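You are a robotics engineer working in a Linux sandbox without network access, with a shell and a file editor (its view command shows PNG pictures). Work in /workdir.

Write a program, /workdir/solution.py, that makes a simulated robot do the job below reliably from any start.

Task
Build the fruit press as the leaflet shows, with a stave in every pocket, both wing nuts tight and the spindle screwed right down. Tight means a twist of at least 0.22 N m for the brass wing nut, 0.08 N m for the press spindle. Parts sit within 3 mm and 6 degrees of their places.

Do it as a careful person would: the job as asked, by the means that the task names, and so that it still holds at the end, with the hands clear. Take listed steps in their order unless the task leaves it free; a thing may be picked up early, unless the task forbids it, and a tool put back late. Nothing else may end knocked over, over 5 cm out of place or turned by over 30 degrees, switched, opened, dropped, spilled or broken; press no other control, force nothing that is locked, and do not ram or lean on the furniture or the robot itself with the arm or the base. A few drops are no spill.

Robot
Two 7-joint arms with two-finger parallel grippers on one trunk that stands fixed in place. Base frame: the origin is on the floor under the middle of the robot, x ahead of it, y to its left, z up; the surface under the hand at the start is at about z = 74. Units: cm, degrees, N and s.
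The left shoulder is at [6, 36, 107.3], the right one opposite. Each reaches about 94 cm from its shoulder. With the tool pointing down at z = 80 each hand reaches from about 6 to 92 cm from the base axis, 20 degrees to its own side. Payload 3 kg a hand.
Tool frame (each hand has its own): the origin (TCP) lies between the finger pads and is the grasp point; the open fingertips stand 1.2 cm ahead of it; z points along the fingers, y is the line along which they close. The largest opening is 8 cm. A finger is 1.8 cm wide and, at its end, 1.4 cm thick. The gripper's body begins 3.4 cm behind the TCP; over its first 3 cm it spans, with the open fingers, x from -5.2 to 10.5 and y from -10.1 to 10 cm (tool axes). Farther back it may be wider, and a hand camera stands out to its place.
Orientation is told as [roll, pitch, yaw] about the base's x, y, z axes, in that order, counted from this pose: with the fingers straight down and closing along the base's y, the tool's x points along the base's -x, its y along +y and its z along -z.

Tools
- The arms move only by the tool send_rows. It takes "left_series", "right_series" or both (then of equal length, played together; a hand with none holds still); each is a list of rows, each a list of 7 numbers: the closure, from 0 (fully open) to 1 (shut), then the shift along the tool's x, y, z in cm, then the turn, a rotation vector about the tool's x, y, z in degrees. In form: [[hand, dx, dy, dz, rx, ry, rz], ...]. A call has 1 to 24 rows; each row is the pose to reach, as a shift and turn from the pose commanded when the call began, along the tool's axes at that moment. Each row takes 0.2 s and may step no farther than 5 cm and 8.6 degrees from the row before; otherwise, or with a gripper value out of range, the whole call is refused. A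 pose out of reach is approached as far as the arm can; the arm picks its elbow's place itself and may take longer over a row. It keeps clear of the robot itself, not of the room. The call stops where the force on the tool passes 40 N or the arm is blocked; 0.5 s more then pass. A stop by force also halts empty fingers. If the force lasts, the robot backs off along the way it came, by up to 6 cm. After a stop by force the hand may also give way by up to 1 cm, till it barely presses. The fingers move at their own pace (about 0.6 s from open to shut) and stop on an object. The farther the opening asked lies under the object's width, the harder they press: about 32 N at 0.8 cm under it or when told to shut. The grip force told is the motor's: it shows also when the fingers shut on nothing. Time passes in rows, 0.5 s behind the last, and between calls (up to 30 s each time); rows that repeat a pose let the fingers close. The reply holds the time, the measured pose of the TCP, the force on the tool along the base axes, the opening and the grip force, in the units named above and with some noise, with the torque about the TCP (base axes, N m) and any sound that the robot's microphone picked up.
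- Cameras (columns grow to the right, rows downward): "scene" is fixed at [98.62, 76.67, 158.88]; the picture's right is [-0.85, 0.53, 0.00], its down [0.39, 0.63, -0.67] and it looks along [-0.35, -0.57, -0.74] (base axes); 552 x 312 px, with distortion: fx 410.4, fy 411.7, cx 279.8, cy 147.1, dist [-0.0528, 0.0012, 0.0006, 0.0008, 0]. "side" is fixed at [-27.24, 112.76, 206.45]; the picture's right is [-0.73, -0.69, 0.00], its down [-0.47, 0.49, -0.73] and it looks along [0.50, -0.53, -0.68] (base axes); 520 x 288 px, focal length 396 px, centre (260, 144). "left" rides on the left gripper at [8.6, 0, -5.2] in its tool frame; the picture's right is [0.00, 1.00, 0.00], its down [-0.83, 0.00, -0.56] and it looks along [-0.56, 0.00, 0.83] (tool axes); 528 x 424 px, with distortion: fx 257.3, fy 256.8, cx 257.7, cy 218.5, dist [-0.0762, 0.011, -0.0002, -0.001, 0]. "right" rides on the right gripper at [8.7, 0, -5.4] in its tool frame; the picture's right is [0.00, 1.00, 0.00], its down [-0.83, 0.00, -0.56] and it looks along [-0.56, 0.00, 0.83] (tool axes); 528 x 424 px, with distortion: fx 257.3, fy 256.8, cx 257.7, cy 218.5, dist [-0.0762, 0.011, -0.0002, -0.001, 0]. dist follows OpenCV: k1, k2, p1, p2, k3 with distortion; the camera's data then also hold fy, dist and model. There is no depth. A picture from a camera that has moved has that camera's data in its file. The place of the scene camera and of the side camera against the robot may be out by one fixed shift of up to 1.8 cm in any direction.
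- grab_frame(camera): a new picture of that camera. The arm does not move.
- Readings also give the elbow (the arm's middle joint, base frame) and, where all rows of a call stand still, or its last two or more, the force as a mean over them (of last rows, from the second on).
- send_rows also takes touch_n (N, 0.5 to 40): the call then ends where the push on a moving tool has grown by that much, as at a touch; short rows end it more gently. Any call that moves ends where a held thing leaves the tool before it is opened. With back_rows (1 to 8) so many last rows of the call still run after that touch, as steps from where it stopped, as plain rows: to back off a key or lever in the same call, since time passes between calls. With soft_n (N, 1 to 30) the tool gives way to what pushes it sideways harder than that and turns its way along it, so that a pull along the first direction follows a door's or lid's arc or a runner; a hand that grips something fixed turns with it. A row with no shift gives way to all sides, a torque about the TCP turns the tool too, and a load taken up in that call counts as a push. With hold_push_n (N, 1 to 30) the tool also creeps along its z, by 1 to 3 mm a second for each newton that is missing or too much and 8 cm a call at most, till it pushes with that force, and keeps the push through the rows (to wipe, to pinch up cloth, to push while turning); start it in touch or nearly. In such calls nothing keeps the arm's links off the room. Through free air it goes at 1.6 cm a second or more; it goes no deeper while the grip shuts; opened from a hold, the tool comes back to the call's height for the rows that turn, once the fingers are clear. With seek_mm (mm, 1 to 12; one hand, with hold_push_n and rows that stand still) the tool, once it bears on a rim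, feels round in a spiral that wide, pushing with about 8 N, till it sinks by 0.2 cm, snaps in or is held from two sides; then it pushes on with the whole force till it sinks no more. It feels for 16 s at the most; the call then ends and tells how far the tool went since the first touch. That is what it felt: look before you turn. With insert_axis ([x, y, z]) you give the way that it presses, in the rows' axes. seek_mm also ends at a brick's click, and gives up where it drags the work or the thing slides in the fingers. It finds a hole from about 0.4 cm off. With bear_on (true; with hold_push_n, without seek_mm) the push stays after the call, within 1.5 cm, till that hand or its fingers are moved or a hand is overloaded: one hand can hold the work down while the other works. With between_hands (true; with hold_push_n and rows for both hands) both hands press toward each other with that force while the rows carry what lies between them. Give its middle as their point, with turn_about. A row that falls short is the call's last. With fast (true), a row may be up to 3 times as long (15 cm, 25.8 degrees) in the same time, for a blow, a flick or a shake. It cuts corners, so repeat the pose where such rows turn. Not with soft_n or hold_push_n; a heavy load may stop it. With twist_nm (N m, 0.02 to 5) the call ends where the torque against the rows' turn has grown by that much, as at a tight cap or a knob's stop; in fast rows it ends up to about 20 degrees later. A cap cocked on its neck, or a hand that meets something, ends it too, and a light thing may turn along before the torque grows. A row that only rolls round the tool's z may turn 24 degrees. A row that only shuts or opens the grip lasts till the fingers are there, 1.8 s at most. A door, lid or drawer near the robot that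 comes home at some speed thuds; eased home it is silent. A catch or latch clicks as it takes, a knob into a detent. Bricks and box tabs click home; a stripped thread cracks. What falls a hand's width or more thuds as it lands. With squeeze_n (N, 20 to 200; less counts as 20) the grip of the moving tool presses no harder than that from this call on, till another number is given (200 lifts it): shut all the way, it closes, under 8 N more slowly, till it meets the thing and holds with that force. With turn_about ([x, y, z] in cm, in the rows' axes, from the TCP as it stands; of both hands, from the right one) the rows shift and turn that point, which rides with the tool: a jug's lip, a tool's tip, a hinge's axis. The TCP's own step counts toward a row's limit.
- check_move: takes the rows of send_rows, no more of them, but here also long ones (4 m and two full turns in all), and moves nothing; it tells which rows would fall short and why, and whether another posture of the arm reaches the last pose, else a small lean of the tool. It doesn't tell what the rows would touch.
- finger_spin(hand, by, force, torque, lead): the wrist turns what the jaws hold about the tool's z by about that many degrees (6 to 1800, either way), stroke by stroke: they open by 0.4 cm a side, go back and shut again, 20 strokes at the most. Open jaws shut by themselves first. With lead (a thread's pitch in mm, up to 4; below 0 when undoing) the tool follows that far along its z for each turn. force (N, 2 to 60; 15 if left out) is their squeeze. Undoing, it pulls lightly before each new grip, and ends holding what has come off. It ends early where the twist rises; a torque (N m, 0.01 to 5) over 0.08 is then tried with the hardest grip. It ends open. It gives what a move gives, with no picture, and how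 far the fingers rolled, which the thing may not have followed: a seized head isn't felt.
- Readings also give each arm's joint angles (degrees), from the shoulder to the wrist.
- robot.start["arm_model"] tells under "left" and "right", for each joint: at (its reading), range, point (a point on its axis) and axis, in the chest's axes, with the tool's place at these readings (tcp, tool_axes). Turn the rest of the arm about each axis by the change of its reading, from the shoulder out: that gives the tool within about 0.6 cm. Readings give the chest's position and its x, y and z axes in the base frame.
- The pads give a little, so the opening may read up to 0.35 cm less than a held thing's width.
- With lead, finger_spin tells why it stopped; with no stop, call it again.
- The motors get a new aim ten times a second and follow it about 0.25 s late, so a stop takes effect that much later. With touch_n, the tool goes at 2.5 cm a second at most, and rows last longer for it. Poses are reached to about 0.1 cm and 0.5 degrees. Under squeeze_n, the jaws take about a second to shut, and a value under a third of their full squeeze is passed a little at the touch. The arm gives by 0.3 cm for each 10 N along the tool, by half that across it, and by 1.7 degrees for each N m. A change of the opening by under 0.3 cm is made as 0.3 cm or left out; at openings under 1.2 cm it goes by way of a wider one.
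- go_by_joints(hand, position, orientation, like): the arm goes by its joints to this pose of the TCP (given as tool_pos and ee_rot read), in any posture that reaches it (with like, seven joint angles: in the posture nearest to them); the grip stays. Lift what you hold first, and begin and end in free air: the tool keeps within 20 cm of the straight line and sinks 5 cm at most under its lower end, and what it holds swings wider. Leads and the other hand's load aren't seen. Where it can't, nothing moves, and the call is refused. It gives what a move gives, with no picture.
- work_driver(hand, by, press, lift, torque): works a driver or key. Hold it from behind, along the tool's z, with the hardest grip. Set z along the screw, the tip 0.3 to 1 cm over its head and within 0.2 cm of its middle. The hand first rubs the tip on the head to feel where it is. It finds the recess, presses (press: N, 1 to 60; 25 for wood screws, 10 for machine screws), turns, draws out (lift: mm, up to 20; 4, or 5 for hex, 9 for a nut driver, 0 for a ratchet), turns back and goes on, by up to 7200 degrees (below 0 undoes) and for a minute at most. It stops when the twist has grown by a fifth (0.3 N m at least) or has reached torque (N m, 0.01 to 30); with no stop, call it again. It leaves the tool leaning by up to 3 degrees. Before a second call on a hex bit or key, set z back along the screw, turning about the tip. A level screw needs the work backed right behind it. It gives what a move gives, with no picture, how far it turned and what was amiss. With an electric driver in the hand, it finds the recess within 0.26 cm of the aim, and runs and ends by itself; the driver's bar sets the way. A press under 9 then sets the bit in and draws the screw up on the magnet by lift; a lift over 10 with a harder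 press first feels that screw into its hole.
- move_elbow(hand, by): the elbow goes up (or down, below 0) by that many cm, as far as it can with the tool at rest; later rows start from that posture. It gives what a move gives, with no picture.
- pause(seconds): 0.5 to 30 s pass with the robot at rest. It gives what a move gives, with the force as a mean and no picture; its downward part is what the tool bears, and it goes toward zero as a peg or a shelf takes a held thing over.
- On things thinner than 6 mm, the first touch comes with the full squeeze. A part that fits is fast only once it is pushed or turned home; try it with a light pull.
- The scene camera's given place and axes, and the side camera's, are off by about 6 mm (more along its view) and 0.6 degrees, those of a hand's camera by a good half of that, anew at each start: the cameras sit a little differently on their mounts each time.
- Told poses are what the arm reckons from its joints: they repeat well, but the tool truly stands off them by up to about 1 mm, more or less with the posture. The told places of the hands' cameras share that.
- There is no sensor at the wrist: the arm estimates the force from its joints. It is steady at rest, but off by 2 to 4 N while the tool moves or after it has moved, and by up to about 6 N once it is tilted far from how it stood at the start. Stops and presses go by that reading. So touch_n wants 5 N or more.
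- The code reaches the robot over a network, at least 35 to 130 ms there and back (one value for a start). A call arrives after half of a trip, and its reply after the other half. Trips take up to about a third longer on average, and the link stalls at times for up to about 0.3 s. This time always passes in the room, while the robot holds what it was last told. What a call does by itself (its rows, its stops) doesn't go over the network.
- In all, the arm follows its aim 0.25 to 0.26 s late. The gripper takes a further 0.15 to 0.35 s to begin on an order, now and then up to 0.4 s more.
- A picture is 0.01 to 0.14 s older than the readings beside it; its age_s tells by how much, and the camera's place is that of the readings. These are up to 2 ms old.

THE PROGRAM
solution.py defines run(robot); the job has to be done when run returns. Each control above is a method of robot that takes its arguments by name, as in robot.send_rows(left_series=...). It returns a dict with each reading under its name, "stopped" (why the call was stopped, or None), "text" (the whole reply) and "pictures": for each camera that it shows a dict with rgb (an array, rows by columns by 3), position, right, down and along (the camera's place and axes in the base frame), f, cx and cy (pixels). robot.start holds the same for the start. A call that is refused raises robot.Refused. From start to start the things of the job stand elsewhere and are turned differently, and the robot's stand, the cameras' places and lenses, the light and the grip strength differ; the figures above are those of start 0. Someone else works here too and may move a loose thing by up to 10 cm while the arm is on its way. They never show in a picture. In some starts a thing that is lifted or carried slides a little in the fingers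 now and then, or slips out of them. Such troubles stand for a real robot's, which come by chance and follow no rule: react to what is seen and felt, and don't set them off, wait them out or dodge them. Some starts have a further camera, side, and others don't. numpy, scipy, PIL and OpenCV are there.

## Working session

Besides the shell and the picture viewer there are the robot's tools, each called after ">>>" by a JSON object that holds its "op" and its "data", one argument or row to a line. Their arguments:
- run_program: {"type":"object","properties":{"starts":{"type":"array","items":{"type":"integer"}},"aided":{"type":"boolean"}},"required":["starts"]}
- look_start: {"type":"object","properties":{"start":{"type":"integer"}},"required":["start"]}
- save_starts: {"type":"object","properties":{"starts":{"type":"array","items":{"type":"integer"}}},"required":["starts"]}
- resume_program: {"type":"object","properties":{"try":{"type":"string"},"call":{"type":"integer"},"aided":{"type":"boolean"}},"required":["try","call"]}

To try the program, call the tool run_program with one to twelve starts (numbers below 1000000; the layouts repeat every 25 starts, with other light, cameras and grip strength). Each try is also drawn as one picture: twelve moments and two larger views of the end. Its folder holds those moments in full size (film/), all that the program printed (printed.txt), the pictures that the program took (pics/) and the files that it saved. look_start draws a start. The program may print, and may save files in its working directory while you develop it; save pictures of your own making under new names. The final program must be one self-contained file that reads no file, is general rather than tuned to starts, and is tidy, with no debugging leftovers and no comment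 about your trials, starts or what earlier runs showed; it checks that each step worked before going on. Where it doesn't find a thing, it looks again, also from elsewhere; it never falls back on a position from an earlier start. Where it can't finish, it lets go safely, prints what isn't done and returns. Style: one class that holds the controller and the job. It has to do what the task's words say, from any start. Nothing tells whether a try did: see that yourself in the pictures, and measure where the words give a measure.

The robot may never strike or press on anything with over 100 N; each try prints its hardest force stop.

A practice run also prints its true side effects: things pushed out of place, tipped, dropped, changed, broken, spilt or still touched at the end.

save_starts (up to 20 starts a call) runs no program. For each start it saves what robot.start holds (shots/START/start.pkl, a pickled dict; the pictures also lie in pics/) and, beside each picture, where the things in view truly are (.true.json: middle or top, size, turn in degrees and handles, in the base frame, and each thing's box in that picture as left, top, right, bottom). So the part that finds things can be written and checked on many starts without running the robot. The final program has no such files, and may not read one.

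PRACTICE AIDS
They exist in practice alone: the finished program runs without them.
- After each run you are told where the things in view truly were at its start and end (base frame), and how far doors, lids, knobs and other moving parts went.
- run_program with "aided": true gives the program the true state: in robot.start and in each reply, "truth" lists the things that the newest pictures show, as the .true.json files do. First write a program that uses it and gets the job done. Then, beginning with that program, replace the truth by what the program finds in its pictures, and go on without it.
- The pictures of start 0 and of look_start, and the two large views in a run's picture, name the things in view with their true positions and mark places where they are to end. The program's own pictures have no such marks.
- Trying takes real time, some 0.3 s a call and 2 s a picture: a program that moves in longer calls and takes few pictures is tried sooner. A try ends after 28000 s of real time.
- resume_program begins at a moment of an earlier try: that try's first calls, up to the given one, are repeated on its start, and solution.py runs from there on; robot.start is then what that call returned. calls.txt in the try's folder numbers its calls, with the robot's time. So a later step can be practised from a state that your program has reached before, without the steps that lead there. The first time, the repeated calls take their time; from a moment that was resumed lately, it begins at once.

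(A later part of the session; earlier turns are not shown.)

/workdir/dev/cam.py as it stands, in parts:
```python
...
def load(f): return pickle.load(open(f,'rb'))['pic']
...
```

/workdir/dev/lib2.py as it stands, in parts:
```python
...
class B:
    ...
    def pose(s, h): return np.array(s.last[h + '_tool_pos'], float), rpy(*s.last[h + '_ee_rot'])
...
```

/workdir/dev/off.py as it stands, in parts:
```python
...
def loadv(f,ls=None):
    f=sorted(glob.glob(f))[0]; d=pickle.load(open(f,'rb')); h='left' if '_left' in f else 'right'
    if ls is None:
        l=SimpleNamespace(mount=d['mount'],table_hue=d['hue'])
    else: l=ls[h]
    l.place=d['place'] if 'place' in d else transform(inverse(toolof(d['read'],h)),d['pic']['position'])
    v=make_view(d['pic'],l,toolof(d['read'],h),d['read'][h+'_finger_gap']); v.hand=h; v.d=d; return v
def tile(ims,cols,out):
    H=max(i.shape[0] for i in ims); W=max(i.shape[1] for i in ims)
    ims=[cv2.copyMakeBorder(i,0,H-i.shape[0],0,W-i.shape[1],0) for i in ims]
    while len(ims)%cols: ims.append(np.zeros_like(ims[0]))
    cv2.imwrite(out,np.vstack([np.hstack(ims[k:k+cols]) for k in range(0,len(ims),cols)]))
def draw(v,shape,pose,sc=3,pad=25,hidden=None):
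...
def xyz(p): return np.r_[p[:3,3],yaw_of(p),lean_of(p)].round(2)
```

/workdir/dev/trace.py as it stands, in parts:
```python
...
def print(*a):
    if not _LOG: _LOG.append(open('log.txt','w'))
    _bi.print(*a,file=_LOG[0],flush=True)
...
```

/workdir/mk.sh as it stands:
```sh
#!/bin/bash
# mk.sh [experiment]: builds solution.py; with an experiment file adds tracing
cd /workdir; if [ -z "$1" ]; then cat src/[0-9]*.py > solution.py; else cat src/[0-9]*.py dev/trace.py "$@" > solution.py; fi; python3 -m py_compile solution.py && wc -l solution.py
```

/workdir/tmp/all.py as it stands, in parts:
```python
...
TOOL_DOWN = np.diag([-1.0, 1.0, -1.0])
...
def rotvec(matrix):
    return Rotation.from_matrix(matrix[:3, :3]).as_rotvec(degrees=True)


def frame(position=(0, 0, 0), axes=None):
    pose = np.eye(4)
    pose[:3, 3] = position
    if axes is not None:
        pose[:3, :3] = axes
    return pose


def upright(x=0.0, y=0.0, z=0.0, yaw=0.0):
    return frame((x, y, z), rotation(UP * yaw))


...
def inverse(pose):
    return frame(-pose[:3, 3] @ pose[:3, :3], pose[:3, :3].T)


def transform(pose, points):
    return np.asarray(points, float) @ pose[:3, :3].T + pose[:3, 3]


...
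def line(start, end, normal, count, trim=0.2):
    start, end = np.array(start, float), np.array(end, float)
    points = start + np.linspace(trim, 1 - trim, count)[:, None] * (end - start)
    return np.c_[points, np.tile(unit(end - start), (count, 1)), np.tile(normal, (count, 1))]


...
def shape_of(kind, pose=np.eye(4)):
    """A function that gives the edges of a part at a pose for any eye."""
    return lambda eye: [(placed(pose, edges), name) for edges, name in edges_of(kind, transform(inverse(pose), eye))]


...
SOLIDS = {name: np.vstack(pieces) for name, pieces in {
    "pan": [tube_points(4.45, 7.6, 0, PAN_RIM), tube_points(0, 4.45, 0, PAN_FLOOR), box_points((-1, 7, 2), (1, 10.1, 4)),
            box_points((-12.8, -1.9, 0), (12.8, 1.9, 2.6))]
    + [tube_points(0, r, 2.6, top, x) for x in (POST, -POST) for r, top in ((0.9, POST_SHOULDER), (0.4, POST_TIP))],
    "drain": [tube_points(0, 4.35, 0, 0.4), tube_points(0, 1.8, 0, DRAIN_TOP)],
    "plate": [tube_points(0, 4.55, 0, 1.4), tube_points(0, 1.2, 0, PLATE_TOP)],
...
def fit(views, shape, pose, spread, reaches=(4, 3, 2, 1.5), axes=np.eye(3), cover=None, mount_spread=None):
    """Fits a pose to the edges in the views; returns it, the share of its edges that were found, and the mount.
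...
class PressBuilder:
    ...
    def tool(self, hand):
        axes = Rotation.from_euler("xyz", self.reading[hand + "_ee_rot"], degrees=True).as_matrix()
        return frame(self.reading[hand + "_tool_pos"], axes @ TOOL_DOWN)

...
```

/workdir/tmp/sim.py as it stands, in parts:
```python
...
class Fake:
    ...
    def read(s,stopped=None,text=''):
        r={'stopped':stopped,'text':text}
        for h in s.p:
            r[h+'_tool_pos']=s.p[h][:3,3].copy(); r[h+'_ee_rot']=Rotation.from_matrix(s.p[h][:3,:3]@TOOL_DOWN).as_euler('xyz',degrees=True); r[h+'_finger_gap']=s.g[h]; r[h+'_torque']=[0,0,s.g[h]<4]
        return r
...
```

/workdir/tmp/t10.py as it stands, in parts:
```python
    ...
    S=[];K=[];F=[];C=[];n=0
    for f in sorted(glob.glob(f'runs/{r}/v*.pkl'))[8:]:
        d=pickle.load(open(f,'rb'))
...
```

```bash
cd /workdir; ./mk.sh; for s in 4; do grep -n -E "=====|Trouble|INJECTED|PLAN|!!" runs/037_start$s/log.txt | cut -c1-220 | head -70; done; cat dev/off.py; cat tmp/mv.py
```

```text
1701 solution.py
1:PLAN {'stave 3': 9, 'stave 6': 9, 'first nut': 13, 'plate': 7} [8]
2:===== survey () c 0 t 0.0 v 0
12:===== prepare_pan () c 30 t 48.2 v 9
35:===== lay_out () c 120 t 194.4 v 33
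39:   INJECTED DROP
40:Trouble: the first nut slipped out of the fingers.
71:===== fit_part ('drain',) c 183 t 296.3 v 42
83:===== fit_part ('stave 1',) c 201 t 326.6 v 44
95:===== fit_part ('stave 2',) c 219 t 352.2 v 46
107:===== fit_part ('stave 3',) c 237 t 377.8 v 48
111:   INJECTED DROP
112:Trouble: the stave 3 slipped out of the fingers.
136:===== fit_part ('stave 4',) c 288 t 459.1 v 58
148:===== fit_part ('stave 5',) c 308 t 486.1 v 60
160:===== fit_part ('stave 6',) c 328 t 512.7 v 62
164:   INJECTED DROP
165:Trouble: the stave 6 slipped out of the fingers.
182:===== fit_part ('stave 7',) c 365 t 566.1 v 67
194:===== fit_part ('stave 8',) c 382 t 592.7 v 69
206:===== fit_part ('stave 9',) c 399 t 618.2 v 71
218:===== fit_part ('stave 10',) c 418 t 643.6 v 73
230:===== fit_part ('stave 11',) c 438 t 671.5 v 75
242:===== fit_part ('stave 12',) c 457 t 698.7 v 77
260:===== fit_part ('hoop',) c 484 t 736.9 v 80
264:      !! 495 send_rows ['stopped in row 1 (right hand): the held thing left the tool; the commanded pose is now the measured one']
265:Trouble: the hoop slipped out of the fingers.
278:===== fit_part ('plate',) c 523 t 796.4 v 86
282:   INJECTED DROP
283:Trouble: the plate slipped out of the fingers.
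372:Trouble: the plate does not go in.
374:Trouble: the plate has to be found first.
463:Trouble: the plate does not go in.
465:Trouble: the plate has to be found first.
554:Trouble: the plate does not go in.
556:Trouble: the plate has to be found first.
645:Trouble: the plate does not go in.
647:Trouble: the plate has to be found first.
649:===== withdraw () c 1112 t 1460.7 v 159
# offline helpers
import glob,pickle,json,sys,time
import os
_src=''.join(open(_f).read() for _f in sorted(glob.glob('/workdir/src/[0-9]*.py'))); _fn=f'/workdir/tmp/all.py'; open(_fn,'w').write(_src); exec(compile(_src,_fn,'exec'))
np.set_printoptions(precision=3,suppress=True,linewidth=170)
def toolof(r,h): return frame(r[h+'_tool_pos'],Rotation.from_euler('xyz',r[h+'_ee_rot'],degrees=True).as_matrix()@TOOL_DOWN)
def lenses(): return {h:SimpleNamespace(mount=np.zeros(6),table_hue=np.zeros(2)) for h in ('left','right')}
def loadv(f,ls=None):
    f=sorted(glob.glob(f))[0]; d=pickle.load(open(f,'rb')); h='left' if '_left' in f else 'right'
    if ls is None:
        l=SimpleNamespace(mount=d['mount'],table_hue=d['hue'])
    else: l=ls[h]
    l.place=d['place'] if 'place' in d else transform(inverse(toolof(d['read'],h)),d['pic']['position'])
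    v=make_view(d['pic'],l,toolof(d['read'],h),d['read'][h+'_finger_gap']); v.hand=h; v.d=d; return v
def tile(ims,cols,out):
    H=max(i.shape[0] for i in ims); W=max(i.shape[1] for i in ims)
    ims=[cv2.copyMakeBorder(i,0,H-i.shape[0],0,W-i.shape[1],0) for i in ims]
    while len(ims)%cols: ims.append(np.zeros_like(ims[0]))
    cv2.imwrite(out,np.vstack([np.hstack(ims[k:k+cols]) for k in range(0,len(ims),cols)]))
def draw(v,shape,pose,sc=3,pad=25,hidden=None):
    im=cv2.resize(v.rgb[:,:,::-1].astype(np.uint8),None,fx=sc,fy=sc,interpolation=cv2.INTER_CUBIC); U=[]; eye=camera_pose(v)[:3,3]
    for E,ch in shape(transform(inverse(pose),eye)):
        P=transform(pose,E[:,:3]); px=project(v,P); ok=in_sight(v,px)
        if hidden: ok&=~hidden(P,eye)
        uv=(px+0.5)*sc-0.5; U.append(uv[ok])
        for u,o in zip(uv,ok): cv2.circle(im,(int(round(u[0])),int(round(u[1]))),1,(0,255,0) if o else (255,0,0),-1)
    U=np.vstack(U)
    if not len(U): return im[:50,:50]
    lo=np.maximum(U.min(0)-pad,0).astype(int); hi=(U.max(0)+pad).astype(int)
    return im[lo[1]:hi[1],lo[0]:hi[0]]
def xyz(p): return np.r_[p[:3,3],yaw_of(p),lean_of(p)].round(2)
# mv.py cols run:n,n,.. run:n,..  tile hand pictures from several runs
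import sys,glob,pickle,numpy as np,cv2
exec(open('/workdir/dev/off.py').read())
ims=[]
for a in sys.argv[2:]:
    r,ns=a.split(':')
    for n in ns.split(','):
        f=glob.glob(f'/workdir/runs/{r}/v{int(n):03d}*.pkl')[0]
        im=np.ascontiguousarray(pickle.load(open(f,'rb'))['pic']['rgb'][::-1,::-1,::-1]); cv2.putText(im,r[9:]+' '+f.split('/')[-1][:6],(5,415),0,.7,(0,255,255),2); ims.append(im)
tile(ims,int(sys.argv[1]),'/workdir/tmp/a.png')
```

```bash
cd /workdir; sed -n 260,300p runs/037_start4/log.txt | cut -c1-200; python3 tmp/mv.py 3 037_start4:81,82,83,84,85,86
```

```text
===== fit_part ('hoop',) c 484 t 736.9 v 80
     v81 fit share 0.73 moved [-0.11  0.71  0.  ] [ 0.    0.   -0.49] 
    lower left 0.07 err [-0.   -0.04] [-0.   -0.1   0.09] c491 t750.9 r [ 80.74 -25.39  75.57  -0.4    0.1 ] F[1.1, 0.1, 0.4] M[-0.03, 0.25, -0.04] gap 3.82
  took hoop cost 2.0 at [ 73.14 -25.29  74.    -0.49   0.  ] c494 t754.2 r [ 80.74 -25.37  78.04  -0.4    0.28] F[0.3, 1.2, 0.1] M[-0.18, 0.13, 0.04] gap 2.02
      !! 495 send_rows ['stopped in row 1 (right hand): the held thing left the tool; the commanded pose is now the measured one']
Trouble: the hoop slipped out of the fingers.
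     v84 fit share 0.78 moved [-0.03 -0.    0.  ] [ 0.    0.   -0.82] 
     v85 fit share 0.70 moved [0.04 0.05 0.  ] [ 0.    0.   -0.27] 
    lower left 0.04 err [0.01 0.02] [ 0.    0.   -0.21] c510 t775.3 r [ 81.02 -25.36  75.54  -1.3    0.  ] F[1.1, 0.3, 0.1] M[-0.08, 0.23, -0.09] gap 3.78
  took hoop cost 2.1 at [ 73.41 -25.24  74.    -1.09   0.  ] c513 t778.6 r [ 81.08 -25.35  78.02  -0.8    0.22] F[1.6, 0.0, -2.2] M[-0.06, 0.13, 0.08] gap 1.98
     v86 fit share 0.25 moved [ 0.01  0.   -0.26] [ 0.41 -0.65  0.2 ] 
     v86 fit share 0.73 moved [1.07 0.42 1.01] [-4.98 13.09 -0.29] 
    hold [8.16 0.02 2.28] [  0.19 -14.01   0.01]
     v86 fit share 0.90 moved [-0.02  0.02  0.  ] [0.   0.   0.12] 
    pan True [  64.89    2.98   74.   -248.34    0.  ]
    lower left 0.93 err [0.01 0.06] [ 0.09 -0.49  0.29] c521 t794.1 r [  57.02   -0.06   85.47 -158.08   14.5 ] F[0.0, 0.8, 0.4] M[-0.18, 0.1, -0.03] gap 1.98 stop
== STATE fit_parthoop after call 523
The hoop is in place.
===== fit_part ('plate',) c 523 t 796.4 v 86
     v87 fit share 0.87 moved [0.04 0.45 0.  ] [0. 0. 0.] 
    lower left 0.02 err [-0.03 -0.03] [ 0.07 -0.07  0.1 ] c532 t814.0 l [ 79.01  44.42  78.92 -44.9    0.1 ] F[0.8, 2.5, 1.5] M[-0.26, -0.1, 0.07] gap 4.8
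  took plate cost 1.8 at [79.04 44.45 74.    0.    0.  ] c535 t817.5 l [ 79.06  44.5   81.4  -44.9    0.  ] F[-0.8, 2.1, -1.3] M[-0.23, -0.22, -0.01] gap 2.33
   INJECTED DROP
Trouble: the plate slipped out of the fingers.
     v90 fit share 0.93 moved [-0.15 -0.08  0.  ] [0. 0. 0.] 
     v91 fit share 0.87 moved [-0.02  0.    0.  ] [0. 0. 0.] 
    lower left 0.04 err [0.03 0.04] [-0.07 -0.07  0.1 ] c552 t844.8 l [ 78.61  44.89  78.94 -44.9    0.1 ] F[0.1, 2.5, 1.9] M[-0.41, -0.05, 0.14] gap 4.85
  took plate cost 1.8 at [78.58 44.85 74.    0.    0.  ] c555 t848.7 l [ 78.51  44.83  81.45 -45.     0.1 ] F[1.5, 1.6, -0.5] M[-0.27, 0.14, -0.14] gap 2.33
     v92 fit share 0.73 moved [-0.09 -0.2  -0.49] [ 3.74 -0.95 -0.03] 
     v92 fit share 0.90 moved [-0.01 -0.07 -0.58] [ 0.78 -0.06 -0.  ] 
    hold [0.02 0.   5.53] [ -0.3    0.85 -45.  ]
     v92 fit share 0.80 moved [ 0.03 -0.03  0.  ] [ 0.    0.   -0.12] 
    pan True [  64.93    2.94   74.   -248.46    0.  ]
    lower left 7.98 err [-0.08 -0.03] [-0.09 -0.44  0.07] c564 t859.9 l [ 64.85   2.97  92.81 -98.39   1.03] F[-0.6, 1.4, 1.7] M[-0.24, -0.14, 0.23] gap 2.35 stop
     v93 fit share 0.82 moved [ 0.02 -0.06  0.08] [ 2.9  -4.31 -0.33] 
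     v93 fit share 0.81 moved [ 0.02 -0.06  0.08] [ 2.96 -4.36 -0.33] 
    hold [0.31 0.4  5.42] [ -5.31   2.66 -44.65]
     v93 fit share 0.81 moved [ 0.   -0.01  0.  ] [ 0.    0.   -0.16] 
    pan True [  64.93    2.93   74.   -248.62    0.  ]
    lower left 8.24 err [0.04 0.04] [-0.08 -0.3  -0.01] c572 t867.9 l [ 64.94   3.09  92.99 -98.47   5.62] F[-0.1, 3.5, 0.8] M[-0.47, -0.12, 0.0] gap 2.35 stop
     v94 fit share 0.89 moved [-0.06  0.01  0.02] [ 0.63 -0.64 -0.1 ] 
```

View /workdir/tmp/a.png

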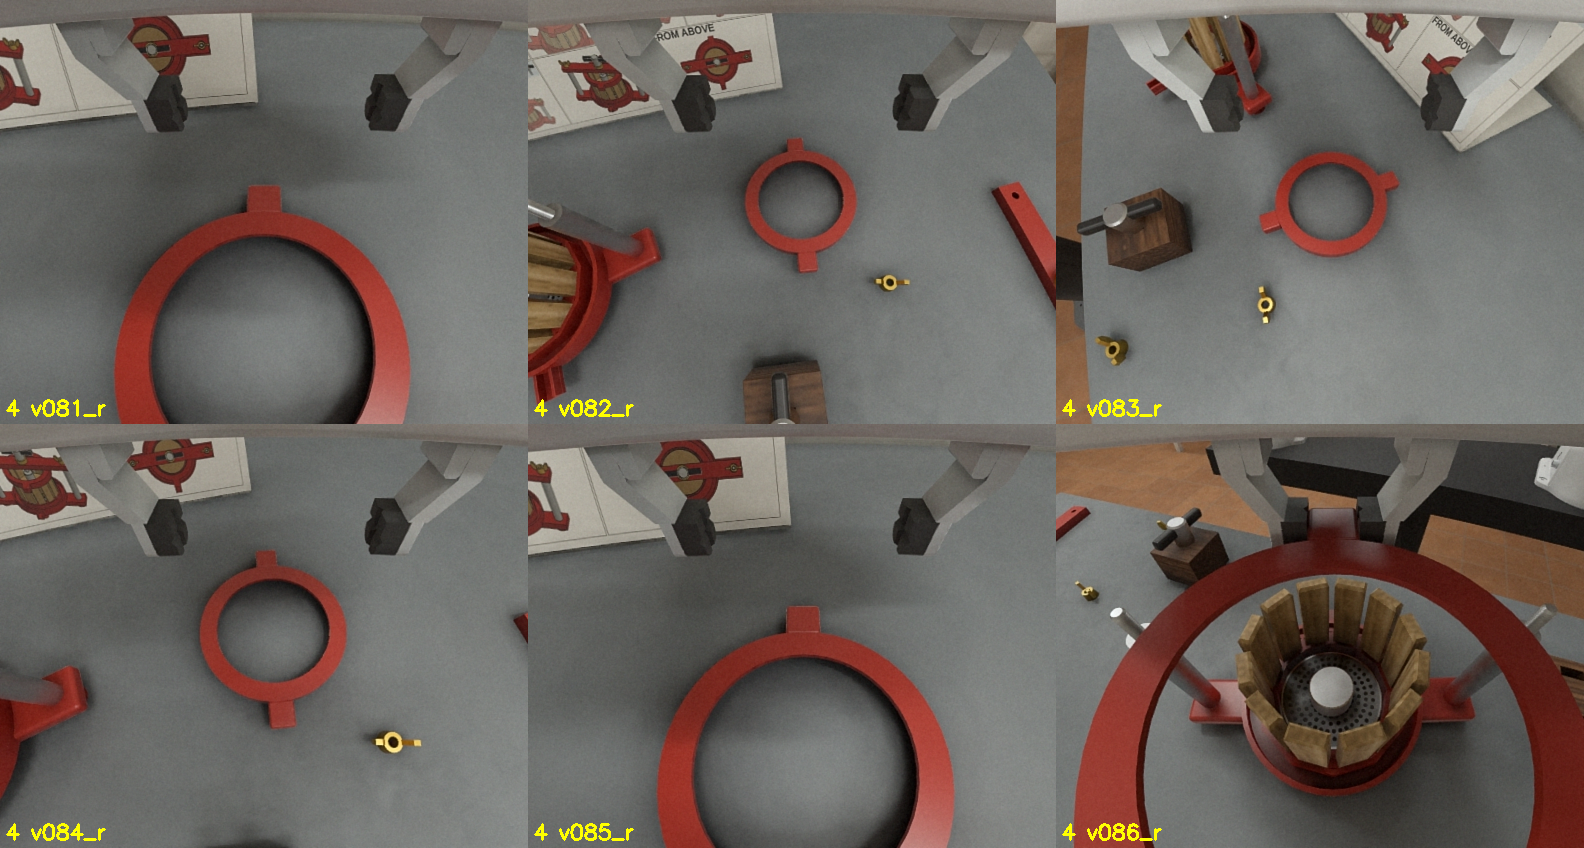

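```bash
cd /workdir; cat > tmp/u1.py <<'E'
exec(open('/workdir/dev/off.py').read())
v=loadv('runs/037_start4/v086*'); L=v.d['load']; print(L.hold)
ims=[]
spread=(0.3,0.08,0.12,0.5,3,0.7)
for sp,re in ((spread,(18,13,9,7,5,3,2)),((1,0.08,0.5,0.5,3,0.7),(30,24,18,13,9,7,5,3,2)),((1,0.08,0.5,0.5,10,0.7),(30,24,18,13,9,7,5,3,2,2,1.5))):
    p,s,_=fit([v],shape_of('hoop',L.hold),v.tool,sp,re,v.tool[:3,:3]); h=inverse(v.tool)@p@L.hold; print(s,h[:3,3],rotvec(h@frame(axes=TOOL_DOWN)))
    ims.append(draw(v,shape_of('hoop'),p@L.hold,sc=1.5)[::-1,::-1])
v2=loadv('runs/037_start4/v092*'); ims.append(cv2.resize(v2.rgb[::-1,::-1,::-1].astype(np.uint8),None,fx=1.5,fy=1.5))
print([ (t['name'],t['centre'],t['tilt'],t['yaw']) for t in v.d['truth'] if 'hoop' in t['name']],xyz(v.tool@L.hold),xyz(p@L.hold))
print([ (t['name'],t['centre'],t['tilt'],t['yaw']) for t in v2.d['truth'] if 'hoop' in t['name']])
tile(ims,2,'tmp/a.png')
E
python3 tmp/u1.py
```

```text
[[-1.     0.004  0.     7.592]
 [ 0.004  1.     0.     0.   ]
 [ 0.     0.    -1.     1.49 ]
 [ 0.     0.     0.     1.   ]]
0.7291666666666666 [8.156 0.025 2.279] [  0.195 -14.008   0.007]
0.7647058823529411 [7.082 0.062 2.131] [ 0.752 -0.628 -0.987]
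0.38333333333333336 [6.385 0.065 2.172] [ 0.769  6.55  -1.052]
[('red hoop', [70.5, 5.1, 91.8], 5, -68.0)] [  70.53    5.13   91.63 -158.29    0.36] [  69.44    4.62   90.94 -157.4     6.76]
[('red hoop', [64.1, 2.8, 85.9], 10, -69.0)]
```

View /workdir/tmp/a.png

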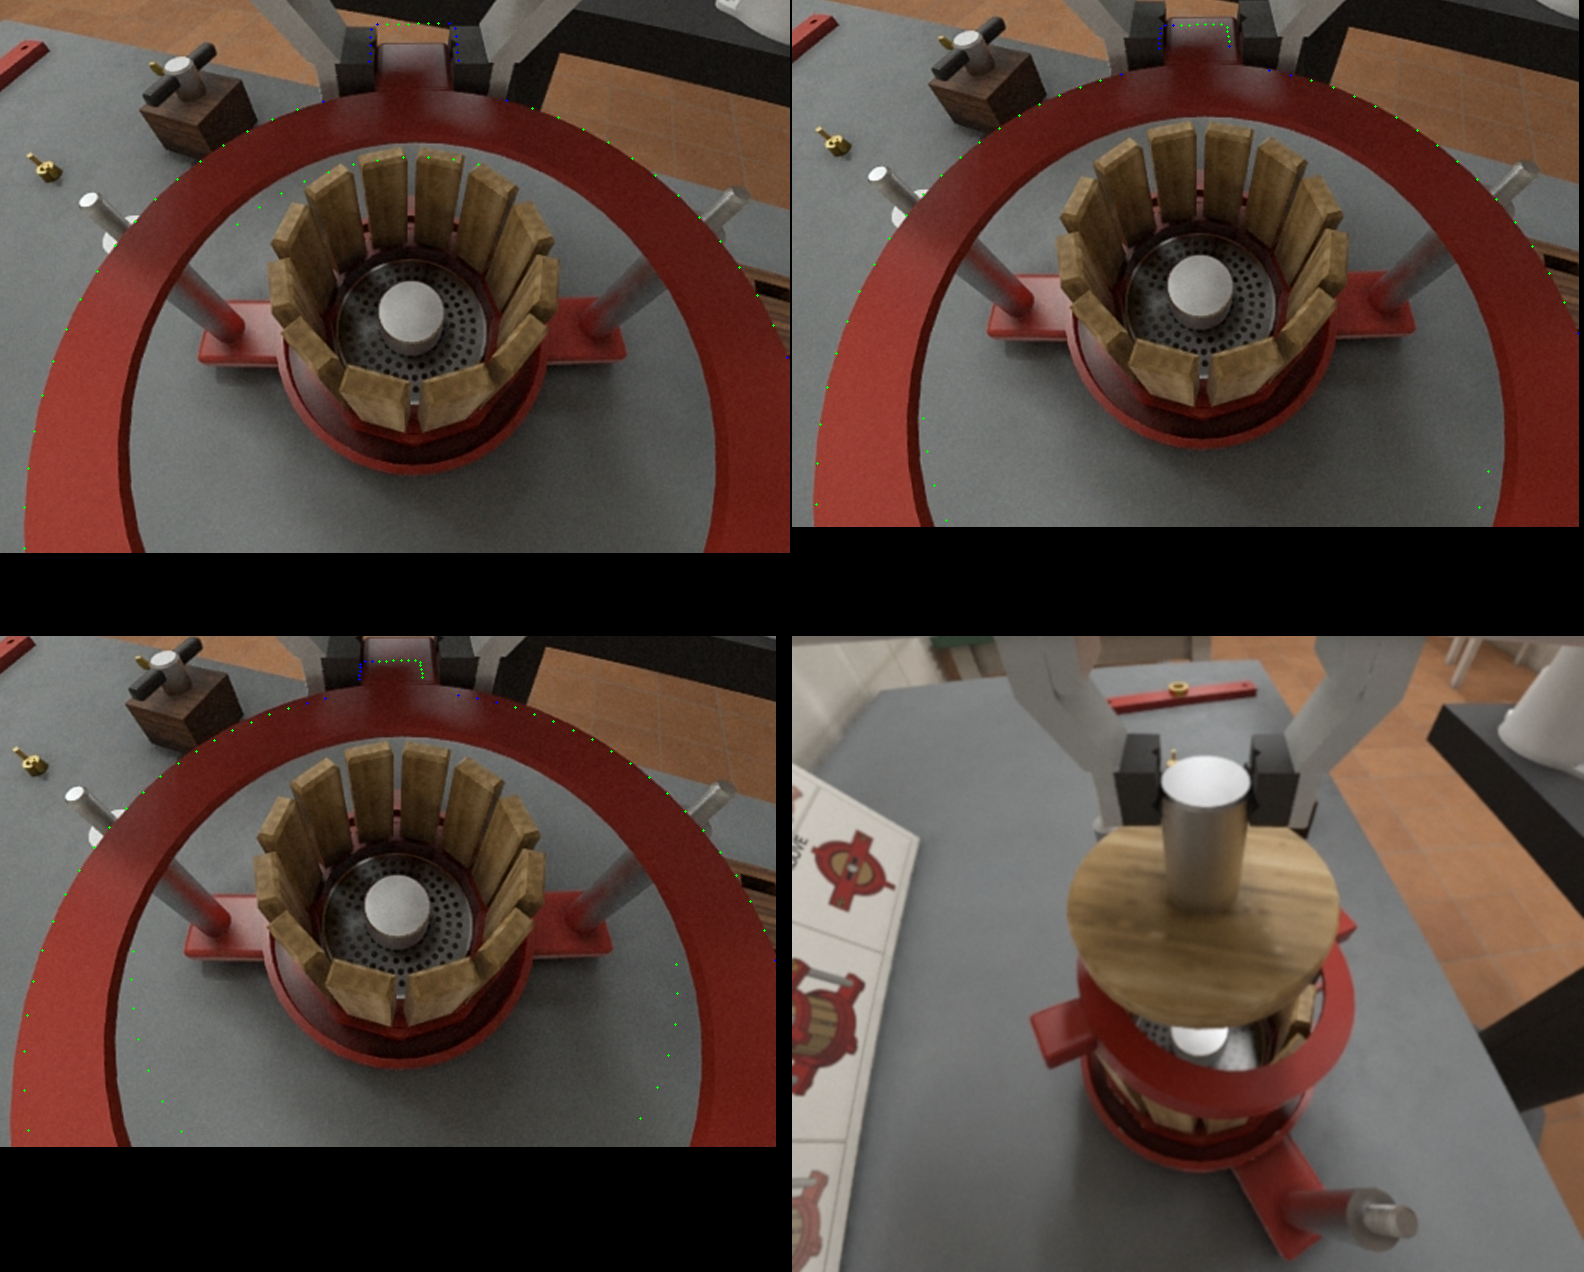

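```bash
cd /workdir; cat > tmp/u2.py <<'E'
exec(open('/workdir/dev/off.py').read())
import re
for d in sorted(glob.glob('runs/03[467]_start*'),key=lambda d:(d[:8],int(d.split('start')[1]))):
    L=open(d+'/log.txt').read().split('\n'); ev=[]; name=None; inj=False; first=False
    for i,l in enumerate(L):
        if l.startswith('  took'): name=l[7:l.index(' cost')]; first=True
        if 'INJECTED' in l: inj=True
        if 'slipped' in l:
            if not inj: ev.append('OUT:'+l.split('the ')[1].split(' slipped')[0])
            inj=False
        if l.startswith('    hold') and first:
            first=False
            m=[re.search(r'v(\d+) fit share (\S+) moved \[(.*?)\] \[(.*?)\]',x) for x in L[i-2:i]]
            if not all(m): continue
            if 'stave' in name: t=np.array(m[0][3].split(),float)+np.array(m[1][3].split(),float); r=np.array(m[0][4].split(),float)+np.array(m[1][4].split(),float)
            else:
                k=m[1] if float(m[1][2])>float(m[0][2])+.08 else m[0]; t=np.array(k[3].split(),float); r=np.array(k[4].split(),float)
            if abs(t[2])>.22 or np.hypot(*r[:2])>2.5: ev.append(f"{name}@v{m[0][1]} dz{t[2]:.2f} r{np.hypot(*r[:2]):.0f}")
    print(d[5:],ev)
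E
python3 tmp/u2.py
```

```text
034_start1 ['stave 12@v74 dz0.24 r6', 'spindle@v92 dz-0.38 r1']
034_start2 ['spindle@v37 dz-0.12 r3', 'stave 10@v61 dz0.28 r1', 'spindle@v78 dz-0.25 r1']
034_start3 ['spindle@v33 dz0.05 r6', 'spindle@v73 dz-0.31 r1']
034_start4 ['spindle@v37 dz-0.01 r8', 'drain@v41 dz-0.00 r5', 'stave 1@v43 dz-0.24 r1', 'stave 2@v45 dz-0.38 r1', 'stave 3@v47 dz-0.24 r2', 'stave 5@v51 dz-0.32 r2', 'stave 6@v53 dz-0.26 r2', 'stave 7@v55 dz-0.56 r1', 'stave 8@v57 dz-0.33 r3', 'stave 11@v63 dz0.36 r7', 'stave 12@v67 dz-0.28 r2', 'spindle@v79 dz-0.40 r0']
034_start5 ['stave 2@v40 dz0.24 r1', 'stave 7@v50 dz-0.52 r1', 'OUT:second nut', 'OUT:second nut']
034_start6 ['OUT:stave 4']
034_start7 ['OUT:drain', 'OUT:drain', 'OUT:stave 1']
034_start8 ['spindle@v81 dz-0.33 r1']
034_start9 ['stave 6@v49 dz-0.13 r3', 'spindle@v77 dz-0.41 r3']
034_start10 ['spindle@v81 dz-0.40 r0']
034_start11 []
034_start12 ['stave 1@v47 dz0.04 r3', 'stave 2@v49 dz-0.36 r2', 'stave 7@v60 dz-0.31 r1', 'stave 8@v62 dz0.06 r3', 'stave 9@v64 dz-0.38 r2', 'stave 11@v68 dz-0.26 r2']
036_start13 ['spindle@v86 dz-0.47 r0']
036_start14 ['spindle@v85 dz-0.34 r1']
036_start15 ['OUT:first nut', 'OUT:second nut']
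036_start16 ['drain@v32 dz-0.00 r4', 'OUT:hoop']
036_start17 ['spindle@v81 dz-0.52 r1']
036_start18 []
036_start19 ['OUT:spindle', 'spindle@v44 dz0.00 r9', 'spindle@v88 dz-0.34 r1']
036_start20 ['spindle@v83 dz-0.31 r1']
036_start21 ['spindle@v40 dz-0.10 r3', 'spindle@v84 dz-0.33 r0']
036_start22 ['spindle@v40 dz0.00 r9', 'spindle@v80 dz-0.36 r1']
036_start23 ['spindle@v56 dz-0.08 r3', 'hoop@v86 dz0.47 r4', 'second nut@v94 dz0.06 r3', 'spindle@v96 dz-0.36 r1']
036_start24 ['OUT:hoop', 'spindle@v80 dz-0.41 r0']
037_start1 ['spindle@v53 dz-0.11 r3']
037_start2 []
037_start3 []
037_start4 ['spindle@v40 dz0.04 r7', 'OUT:hoop', 'hoop@v86 dz1.01 r14', 'plate@v92 dz-0.58 r1', 'plate@v110 dz-0.31 r1']
037_start5 []
037_start6 []
037_start7 ['spindle@v40 dz-0.13 r5', 'OUT:stave 11', 'stave 11@v97 dz0.30 r6', 'stave 12@v106 dz0.16 r6', 'OUT:first nut', 'OUT:first nut', 'spindle@v165 dz-0.28 r1']
037_start9 ['spindle@v33 dz-0.11 r8', 'stave 11@v116 dz0.18 r4', 'stave 12@v139 dz0.64 r9', 'spindle@v159 dz-0.27 r3']
037_start10 ['drain@v44 dz-0.00 r3', 'stave 12@v87 dz0.22 r3', 'spindle@v118 dz-0.41 r1']
037_start11 ['spindle@v165 dz-0.63 r3']
037_start12 ['stave 12@v83 dz-0.30 r1']
037_start18 ['stave 11@v81 dz0.17 r4', 'stave 12@v90 dz0.27 r5', 'OUT:first nut']
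```

```bash
cd /workdir; for s in 1 2 3 5 6 9 12 18; do echo "--- $s"; grep -E "Trouble|PLAN|=====" runs/037_start$s/log.txt | awk '/=====/{h=$0;next} {if(h){print substr(h,7);h=""}; print "   " $0}' | cut -c1-110 | uniq -c; done
```

```text
--- 1
      1    PLAN {'stave 4': 11, 'stave 10': 12, 'drain': 9, 'spindle': 7} [9]
      1 lay_out () c 153 t 263.6 v 41
      1    Trouble: the spindle slipped out of the fingers.
      1    Trouble: the fingers missed the spindle.
      1 fit_part ('drain',) c 247 t 414.6 v 55
      1    Trouble: the drain slipped out of the fingers.
      1 fit_part ('stave 4',) c 341 t 559.1 v 67
      1    Trouble: the stave 4 slipped out of the fingers.
      1 fit_part ('stave 10',) c 487 t 788.2 v 87
      1    Trouble: the stave 10 slipped out of the fingers.
      1 fit_part ('stave 12',) c 555 t 899.3 v 99
      9    Trouble: the stave 12 can't be reached.
--- 2
      1    PLAN {'stave 5': 10, 'stave 9': 10, 'beam': 9, 'plate': 10} [4]
      1 fit_part ('stave 5',) c 268 t 428.9 v 49
      1    Trouble: the stave 5 slipped out of the fingers.
      1 fit_part ('stave 9',) c 376 t 597.9 v 65
      1    Trouble: the stave 9 slipped out of the fingers.
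      1 fit_part ('stave 11',) c 444 t 706.9 v 77
      9    Trouble: the stave 11 can't be reached.
--- 3
      1    PLAN {'stave 6': 12, 'stave 3': 8, 'hoop': 7, 'first nut': 12} [15]
      1 lay_out () c 96 t 157.4 v 29
      1    Trouble: the first nut slipped out of the fingers.
      1 fit_part ('stave 3',) c 221 t 350.4 v 44
      1    Trouble: the stave 3 slipped out of the fingers.
      1 fit_part ('stave 6',) c 313 t 487.0 v 58
      1    Trouble: the stave 6 slipped out of the fingers.
      1 fit_part ('stave 12',) c 461 t 713.3 v 78
      9    Trouble: the stave 12 can't be reached.
--- 5
      1    PLAN {'stave 7': 11, 'stave 1': 9, 'beam': 10, 'second nut': 13} [17]
      1 fit_part ('stave 1',) c 154 t 247.8 v 36
      1    Trouble: the stave 1 slipped out of the fingers.
      1 fit_part ('stave 7',) c 317 t 497.8 v 57
      1    Trouble: the stave 7 slipped out of the fingers.
      1 fit_part ('stave 11',) c 436 t 675.5 v 75
      9    Trouble: the stave 11 can't be reached.
--- 6
      1    PLAN {'stave 1': 8, 'stave 2': 10, 'drain': 7, 'beam': 10} [8]
      1 fit_part ('drain',) c 140 t 244.0 v 37
      1    Trouble: the drain slipped out of the fingers.
      1 fit_part ('stave 1',) c 199 t 362.0 v 44
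      1    Trouble: the stave 1 slipped out of the fingers.
      1 fit_part ('stave 2',) c 252 t 453.9 v 54
      1    Trouble: the stave 2 slipped out of the fingers.
      1 fit_part ('stave 3',) c 361 t 649.5 v 79
      6    Trouble: the fingers missed the stave 3.
      1    Trouble: the hand met something above the stave 3.
      2    Trouble: the fingers missed the stave 3.
--- 9
      1    PLAN {'stave 2': 9, 'stave 1': 10, 'drain': 11, 'plate': 8} [27]
      1 fit_part ('drain',) c 157 t 242.8 v 36
      1    Trouble: the drain slipped out of the fingers.
      1 fit_part ('stave 1',) c 196 t 301.0 v 42
      1    Trouble: the stave 1 slipped out of the fingers.
      1 fit_part ('stave 2',) c 249 t 384.4 v 52
      1    Trouble: the stave 2 slipped out of the fingers.
      1 fit_part ('stave 11',) c 442 t 672.5 v 78
      1    Trouble: the stave 11 does not go into the rack.
      2    Trouble: the fingers missed the stave 11.
      1    Trouble: the stave 11 does not go into the rack.
      1 fit_part ('plate',) c 898 t 1272.2 v 145
      1    Trouble: the plate slipped out of the fingers.
      1 fasten ('spindle',) c 1127 t 1693.5 v 157
      1    Trouble: the spindle pushed the hand aside.
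--- 12
      1    PLAN {'stave 1': 8, 'stave 2': 9, 'spindle': 7, 'hoop': 8} [39]
      1 fit_part ('stave 1',) c 216 t 361.6 v 45
      1    Trouble: the stave 1 slipped out of the fingers.
      1 fit_part ('stave 2',) c 271 t 448.6 v 55
      1    Trouble: the stave 2 slipped out of the fingers.
      1 fit_part ('hoop',) c 560 t 883.6 v 90
      1    Trouble: the hoop slipped out of the fingers.
      1 fasten ('spindle',) c 831 t 1404.2 v 105
      1    Trouble: the spindle slipped out of the fingers.
      8    Trouble: the hand met something above the spindle.
--- 18
      1    PLAN {'stave 10': 10, 'stave 1': 8, 'hoop': 7, 'spindle': 10} [36]
      1 fit_part ('stave 1',) c 176 t 290.0 v 40
      1    Trouble: the stave 1 slipped out of the fingers.
      1 fit_part ('stave 10',) c 382 t 590.0 v 66
      1    Trouble: the stave 10 slipped out of the fingers.
      1 fit_part ('hoop',) c 544 t 849.5 v 94
      1    Trouble: the hoop slipped out of the fingers.
      1 fasten ('first nut',) c 637 t 1007.1 v 105
      1    Trouble: the first nut slipped out of the fingers.
      1 fasten ('spindle',) c 817 t 1346.0 v 112
      1    Trouble: the spindle slipped out of the fingers.
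      8    Trouble: the spindle can't be reached.
```

```bash
cd /workdir; cat > tmp/u3.py <<'E'
exec(open('/workdir/dev/off.py').read())
# plan view of the last state of runs
ims=[]
for r in sys.argv[1:]:
    f=sorted(glob.glob(f'runs/{r}/v*.pkl'))[-1]; d=pickle.load(open(f,'rb')); T=d['things']
    im=np.full((450,520,3),255,np.uint8); c=T['pan'].pose[:2,3]
    for n,t in sorted(T.items(),key=lambda it:it[1].kind=='stave'):
        P=transform(t.pose,SOLIDS[t.kind]); P=P[np.argsort(P[:,2])]
        u=(260-(P[:,1]-c[1]-(5 if len(sys.argv)>3 else -12))*8).astype(int); w=(225-(P[:,0]-c[0])*8).astype(int); ok=(u>=0)&(u<520)&(w>=0)&(w<450)
        h=((P[:,2]-74)/16*255).clip(0,255)
        col=np.c_[h,180-h*.7,255-h] if t.carrier or t.kind not in('stave','spindle') else np.tile((0,0,0),(len(h),1))
        im[w[ok],u[ok]]=col[ok]
        if t.kind in('stave','spindle') and not t.carrier: print(r,n,xyz(t.pose@upright(z=4.5)),t.lost)
    y=int(225-(d['front']-c[0])*8); cv2.line(im,(0,y),(520,y),(0,0,0)); cv2.putText(im,r,(5,20),0,.6,(0,0,0)); ims.append(im)
tile(ims,3,'tmp/a.png')
E
python3 tmp/u3.py 037_start1 037_start2 037_start3 037_start5 037_start6 037_start18
```

```text
037_start1 stave 12 [ 61.93  27.82  75.1  -42.1   90.  ] False
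037_start2 stave 11 [ 57.95  29.27  75.1  -48.73  90.  ] False
037_start2 stave 12 [53.   26.11 74.45 65.26 90.  ] False
037_start3 stave 12 [52.4   5.77 74.45 81.25 90.  ] False
037_start5 stave 11 [  53.16   23.88   74.45 -112.69   90.  ] False
037_start5 stave 12 [ 67.63  26.2   74.45 -81.84  90.  ] False
037_start6 spindle [ 66.65 -18.15  78.93  50.73   4.31] False
037_start6 stave 4 [65.26 26.64 79.   81.36  0.  ] True
037_start6 stave 5 [79.49 22.76 74.45 89.56 90.  ] False
037_start18 spindle [  58.75  -13.11   78.5  -217.5     0.  ] False
```

View /workdir/tmp/a.png

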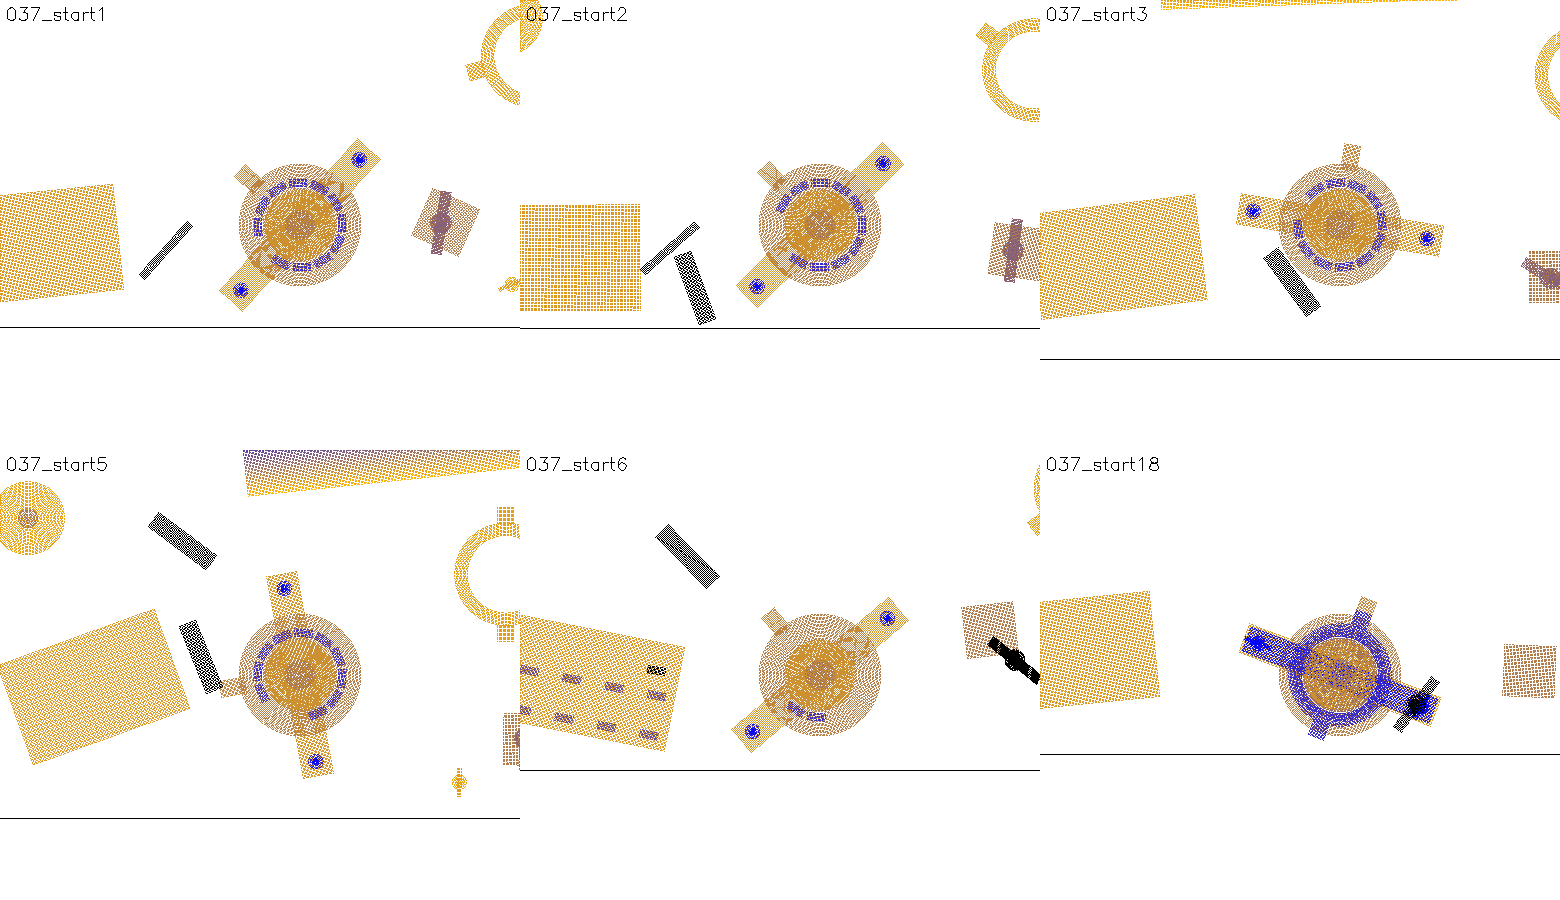

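```bash
cd /workdir; sed -n 1,60p runs/037_start6/log.txt | cut -c1-150; python3 tmp/mv.py 3 037_start6:5,6,9,29,30,31
```

```text
PLAN {'stave 1': 8, 'stave 2': 10, 'drain': 7, 'beam': 10} [8]
===== survey () c 0 t 0.0 v 0
     v7 fit share 0.82 moved [ 0.18 -0.06  0.  ] [0.   0.   2.48] 
     v8 fit share 0.80 moved [-0.27  0.46  0.  ] [0.   0.   3.45] 
     v9 fit share 0.51 moved [ 0.34 -0.    0.02] [-3.73 -1.6   1.83] 
     v9 fit share 0.55 moved [0.47 0.06 0.1 ] [-1.22 -4.85  6.17] 
     v9 fit share 0.66 moved [0.33 0.01 0.03] [-3.17 -1.64 -2.26] 
     v9 fit share 0.53 moved [0.49 0.06 0.1 ] [-0.66 -5.16 -2.87] 
     v9 fit share 0.41 moved [-0.24  0.23  0.02] [-0.69 12.01 -3.56] 
     v9 fit share 0.51 moved [0.26 0.36 0.06] [ 2.84 -0.52 -6.04] 
== STATE survey after call 30
===== prepare_pan () c 30 t 49.9 v 9
     v10 fit share 0.93 moved [ 0.72 -0.03  0.  ] [ 0.    0.   -1.23] [-0.04  0.   -0.54 -0.47 -0.17 -0.11]
     v10 fit share 0.99 moved [-0.13  0.2   0.  ] [ 0.    0.   -0.05] [-0.01  0.11 -0.71  0.08 -0.04 -0.02]
    pan True [73.34  1.92 74.    6.71  0.  ]
    lower left 0.01 err [-0.03  0.01] [-0.06 -0.08  0.09] c39 t67.2 l [ 73.31   1.93  78.66 -38.2    0.1 ] F[0.9, 1.9, 0.2] M[-0.23, 0.01, -0.05] gap 
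     v13 fit share 0.96 moved [-0.01  0.16  0.  ] [ 0.    0.   -1.77] 
    pan True [ 64.74   5.91  74.   -37.77   0.  ]
     v14 fit share 0.94 moved [ 0.27 -0.41  0.  ] [ 0.    0.   -0.32] [-0.02  0.02 -0.52 -0.54  0.26  0.18]
     v14 fit share 0.98 moved [-0.15  0.23  0.  ] [0.   0.   0.24] [ 0.01  0.11 -0.68 -0.01 -0.04 -0.03]
    pan True [ 64.87   5.74  74.   -37.85   0.  ]
    lower left -0.05 err [-0.02 -0.02] [ 0.01 -0.1  -0.25] c60 t108.6 l [ 64.85   5.72  78.6  -83.1    0.1 ] F[0.7, 2.3, 0.4] M[-0.24, 0.21, -0.01] ga
     v17 fit share 0.22 moved [ 0.23 -0.06  0.  ] [ 0.    0.   -0.04] 
     v17 fit share 0.96 moved [ 0.57 -0.24  0.  ] [0.   0.   2.03] 
     v17 fit share 0.95 moved [-0.03 -0.02  0.  ] [ 0.    0.   -0.02] 
    pan True [ 64.79   6.34  74.   -49.99   0.  ]
     v23 fit share 0.92 moved [-0.06 -0.13  0.  ] [ 0.   0.  -0.1] [-0.03 -0.   -0.59 -0.09 -0.23 -0.04]
     v23 fit share 0.98 moved [-0.01  0.01  0.  ] [0.   0.   0.06] [-0.12  0.09 -0.69  0.04 -0.07  0.  ]
    pan True [ 64.72   6.22  74.   -50.03   0.  ]
     v29 fit share 0.91 moved [-0.11  0.13  0.  ] [0.   0.   0.12] [ 0.05  0.07  1.15  0.04  0.16 -0.29]
     v29 fit share 0.95 moved [-0. -0.  0.] [0.   0.   0.01] [ 0.04  0.13  1.05  0.11  0.2  -0.22]
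    pan True [ 64.61   6.34  74.   -49.9    0.  ]
     v31 fit share 0.85 moved [ 0.3  -0.56  0.  ] [0.   0.   6.38] 
     v33 fit share 0.97 moved [0.15 0.1  0.  ] [ 0.    0.   -0.68] 
     v35 fit share 0.88 moved [0.15 0.1  0.  ] [0.  0.  0.1] 
     v37 fit share 0.68 moved [0.16 0.1  0.33] [-3.91 -5.8   6.52] 
     v37 fit share 0.72 moved [0.19 0.16 0.35] [-2.56 -7.05  7.68] 
     v37 fit share 0.75 moved [0.19 0.17 0.32] [-1.69 -7.3  -0.97] 
     v37 fit share 0.81 moved [0.02 0.32 0.39] [ 3.49 -2.9   0.72] 
     v37 fit share 0.66 moved [0.17 0.09 0.36] [-2.95 -7.45 -3.88] 
     v37 fit share 0.84 moved [0.01 0.32 0.39] [ 4.21 -2.89 -8.29] 
== STATE prepare_pan after call 140
===== lay_out () c 140 t 244.0 v 37
== STATE lay_out after call 140
===== fit_part ('drain',) c 140 t 244.0 v 37
     v38 fit share 0.88 moved [ 0.41 -0.47  0.  ] [0. 0. 0.] 
    lower left 0.00 err [ 0.02 -0.01] [ 0.16 -0.2  -0.08] c148 t265.9 l [  92.93   23.52   76.1  -180.08   36.2 ] F[2.0, 1.2, 1.5] M[0.08, 0.28, 0.22]
  took drain cost 5.3 at [92.91 23.53 74.    0.    0.  ] c151 t269.6 l [  92.92   23.57   78.64 -179.98   36.2 ] F[1.3, 2.0, -0.8] M[0.12, 0.09, -0.05
   INJECTED DROP
Trouble: the drain slipped out of the fingers.
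     v41 fit share 0.84 moved [-0.09 -0.08  0.  ] [0. 0. 0.] 
     v42 fit share 0.88 moved [-0.03  0.03  0.  ] [0. 0. 0.] 
    lower left -0.07 err [0.01 0.  ] [-0.08  0.1   0.14] c170 t308.8 l [  92.83   23.49   76.03 -179.86   35.9 ] F[-0.3, 1.7, 2.4] M[0.13, 0.25, 0.11]
  took drain cost 5.3 at [92.82 23.49 74.    0.    0.  ] c173 t312.8 l [  92.84   23.52   78.57 -179.86   35.9 ] F[-1.0, 1.9, 0.3] M[-0.05, 0.02, 0.01
    lower left 0.76 err [-0.02  0.  ] [-0.16 -0.1  -0.12] c175 t320.8 l [  59.09  -11.38   76.   -179.92   36.  ] F[1.1, 2.8, 1.2] M[-0.04, 0.11, 0.22
     v43 fit share 0.92 moved [-0.09  0.14  0.  ] [0. 0. 0.] 
    lower left 0.00 err [ 0.03 -0.  ] [-0.24 -0.14 -0.  ] c185 t340.6 r [ 59.04 -11.25  76.1  -15.     0.28] F[0.9, -0.8, -1.0] M[-0.03, 0.08, -0.11] 
  took drain cost 2.1 at [ 59.01 -11.25  74.     0.     0.  ] c188 t344.7 r [ 59.02 -11.27  78.64 -15.     0.28] F[0.9, -1.9, -1.5] M[0.23, 0.1, -0.14
     v44 fit share 0.79 moved [-0.02  0.02  0.05] [0.43 0.12 0.  ] 
     v44 fit share 0.79 moved [-0.02  0.02  0.05] [0.43 0.12 0.  ] 
```

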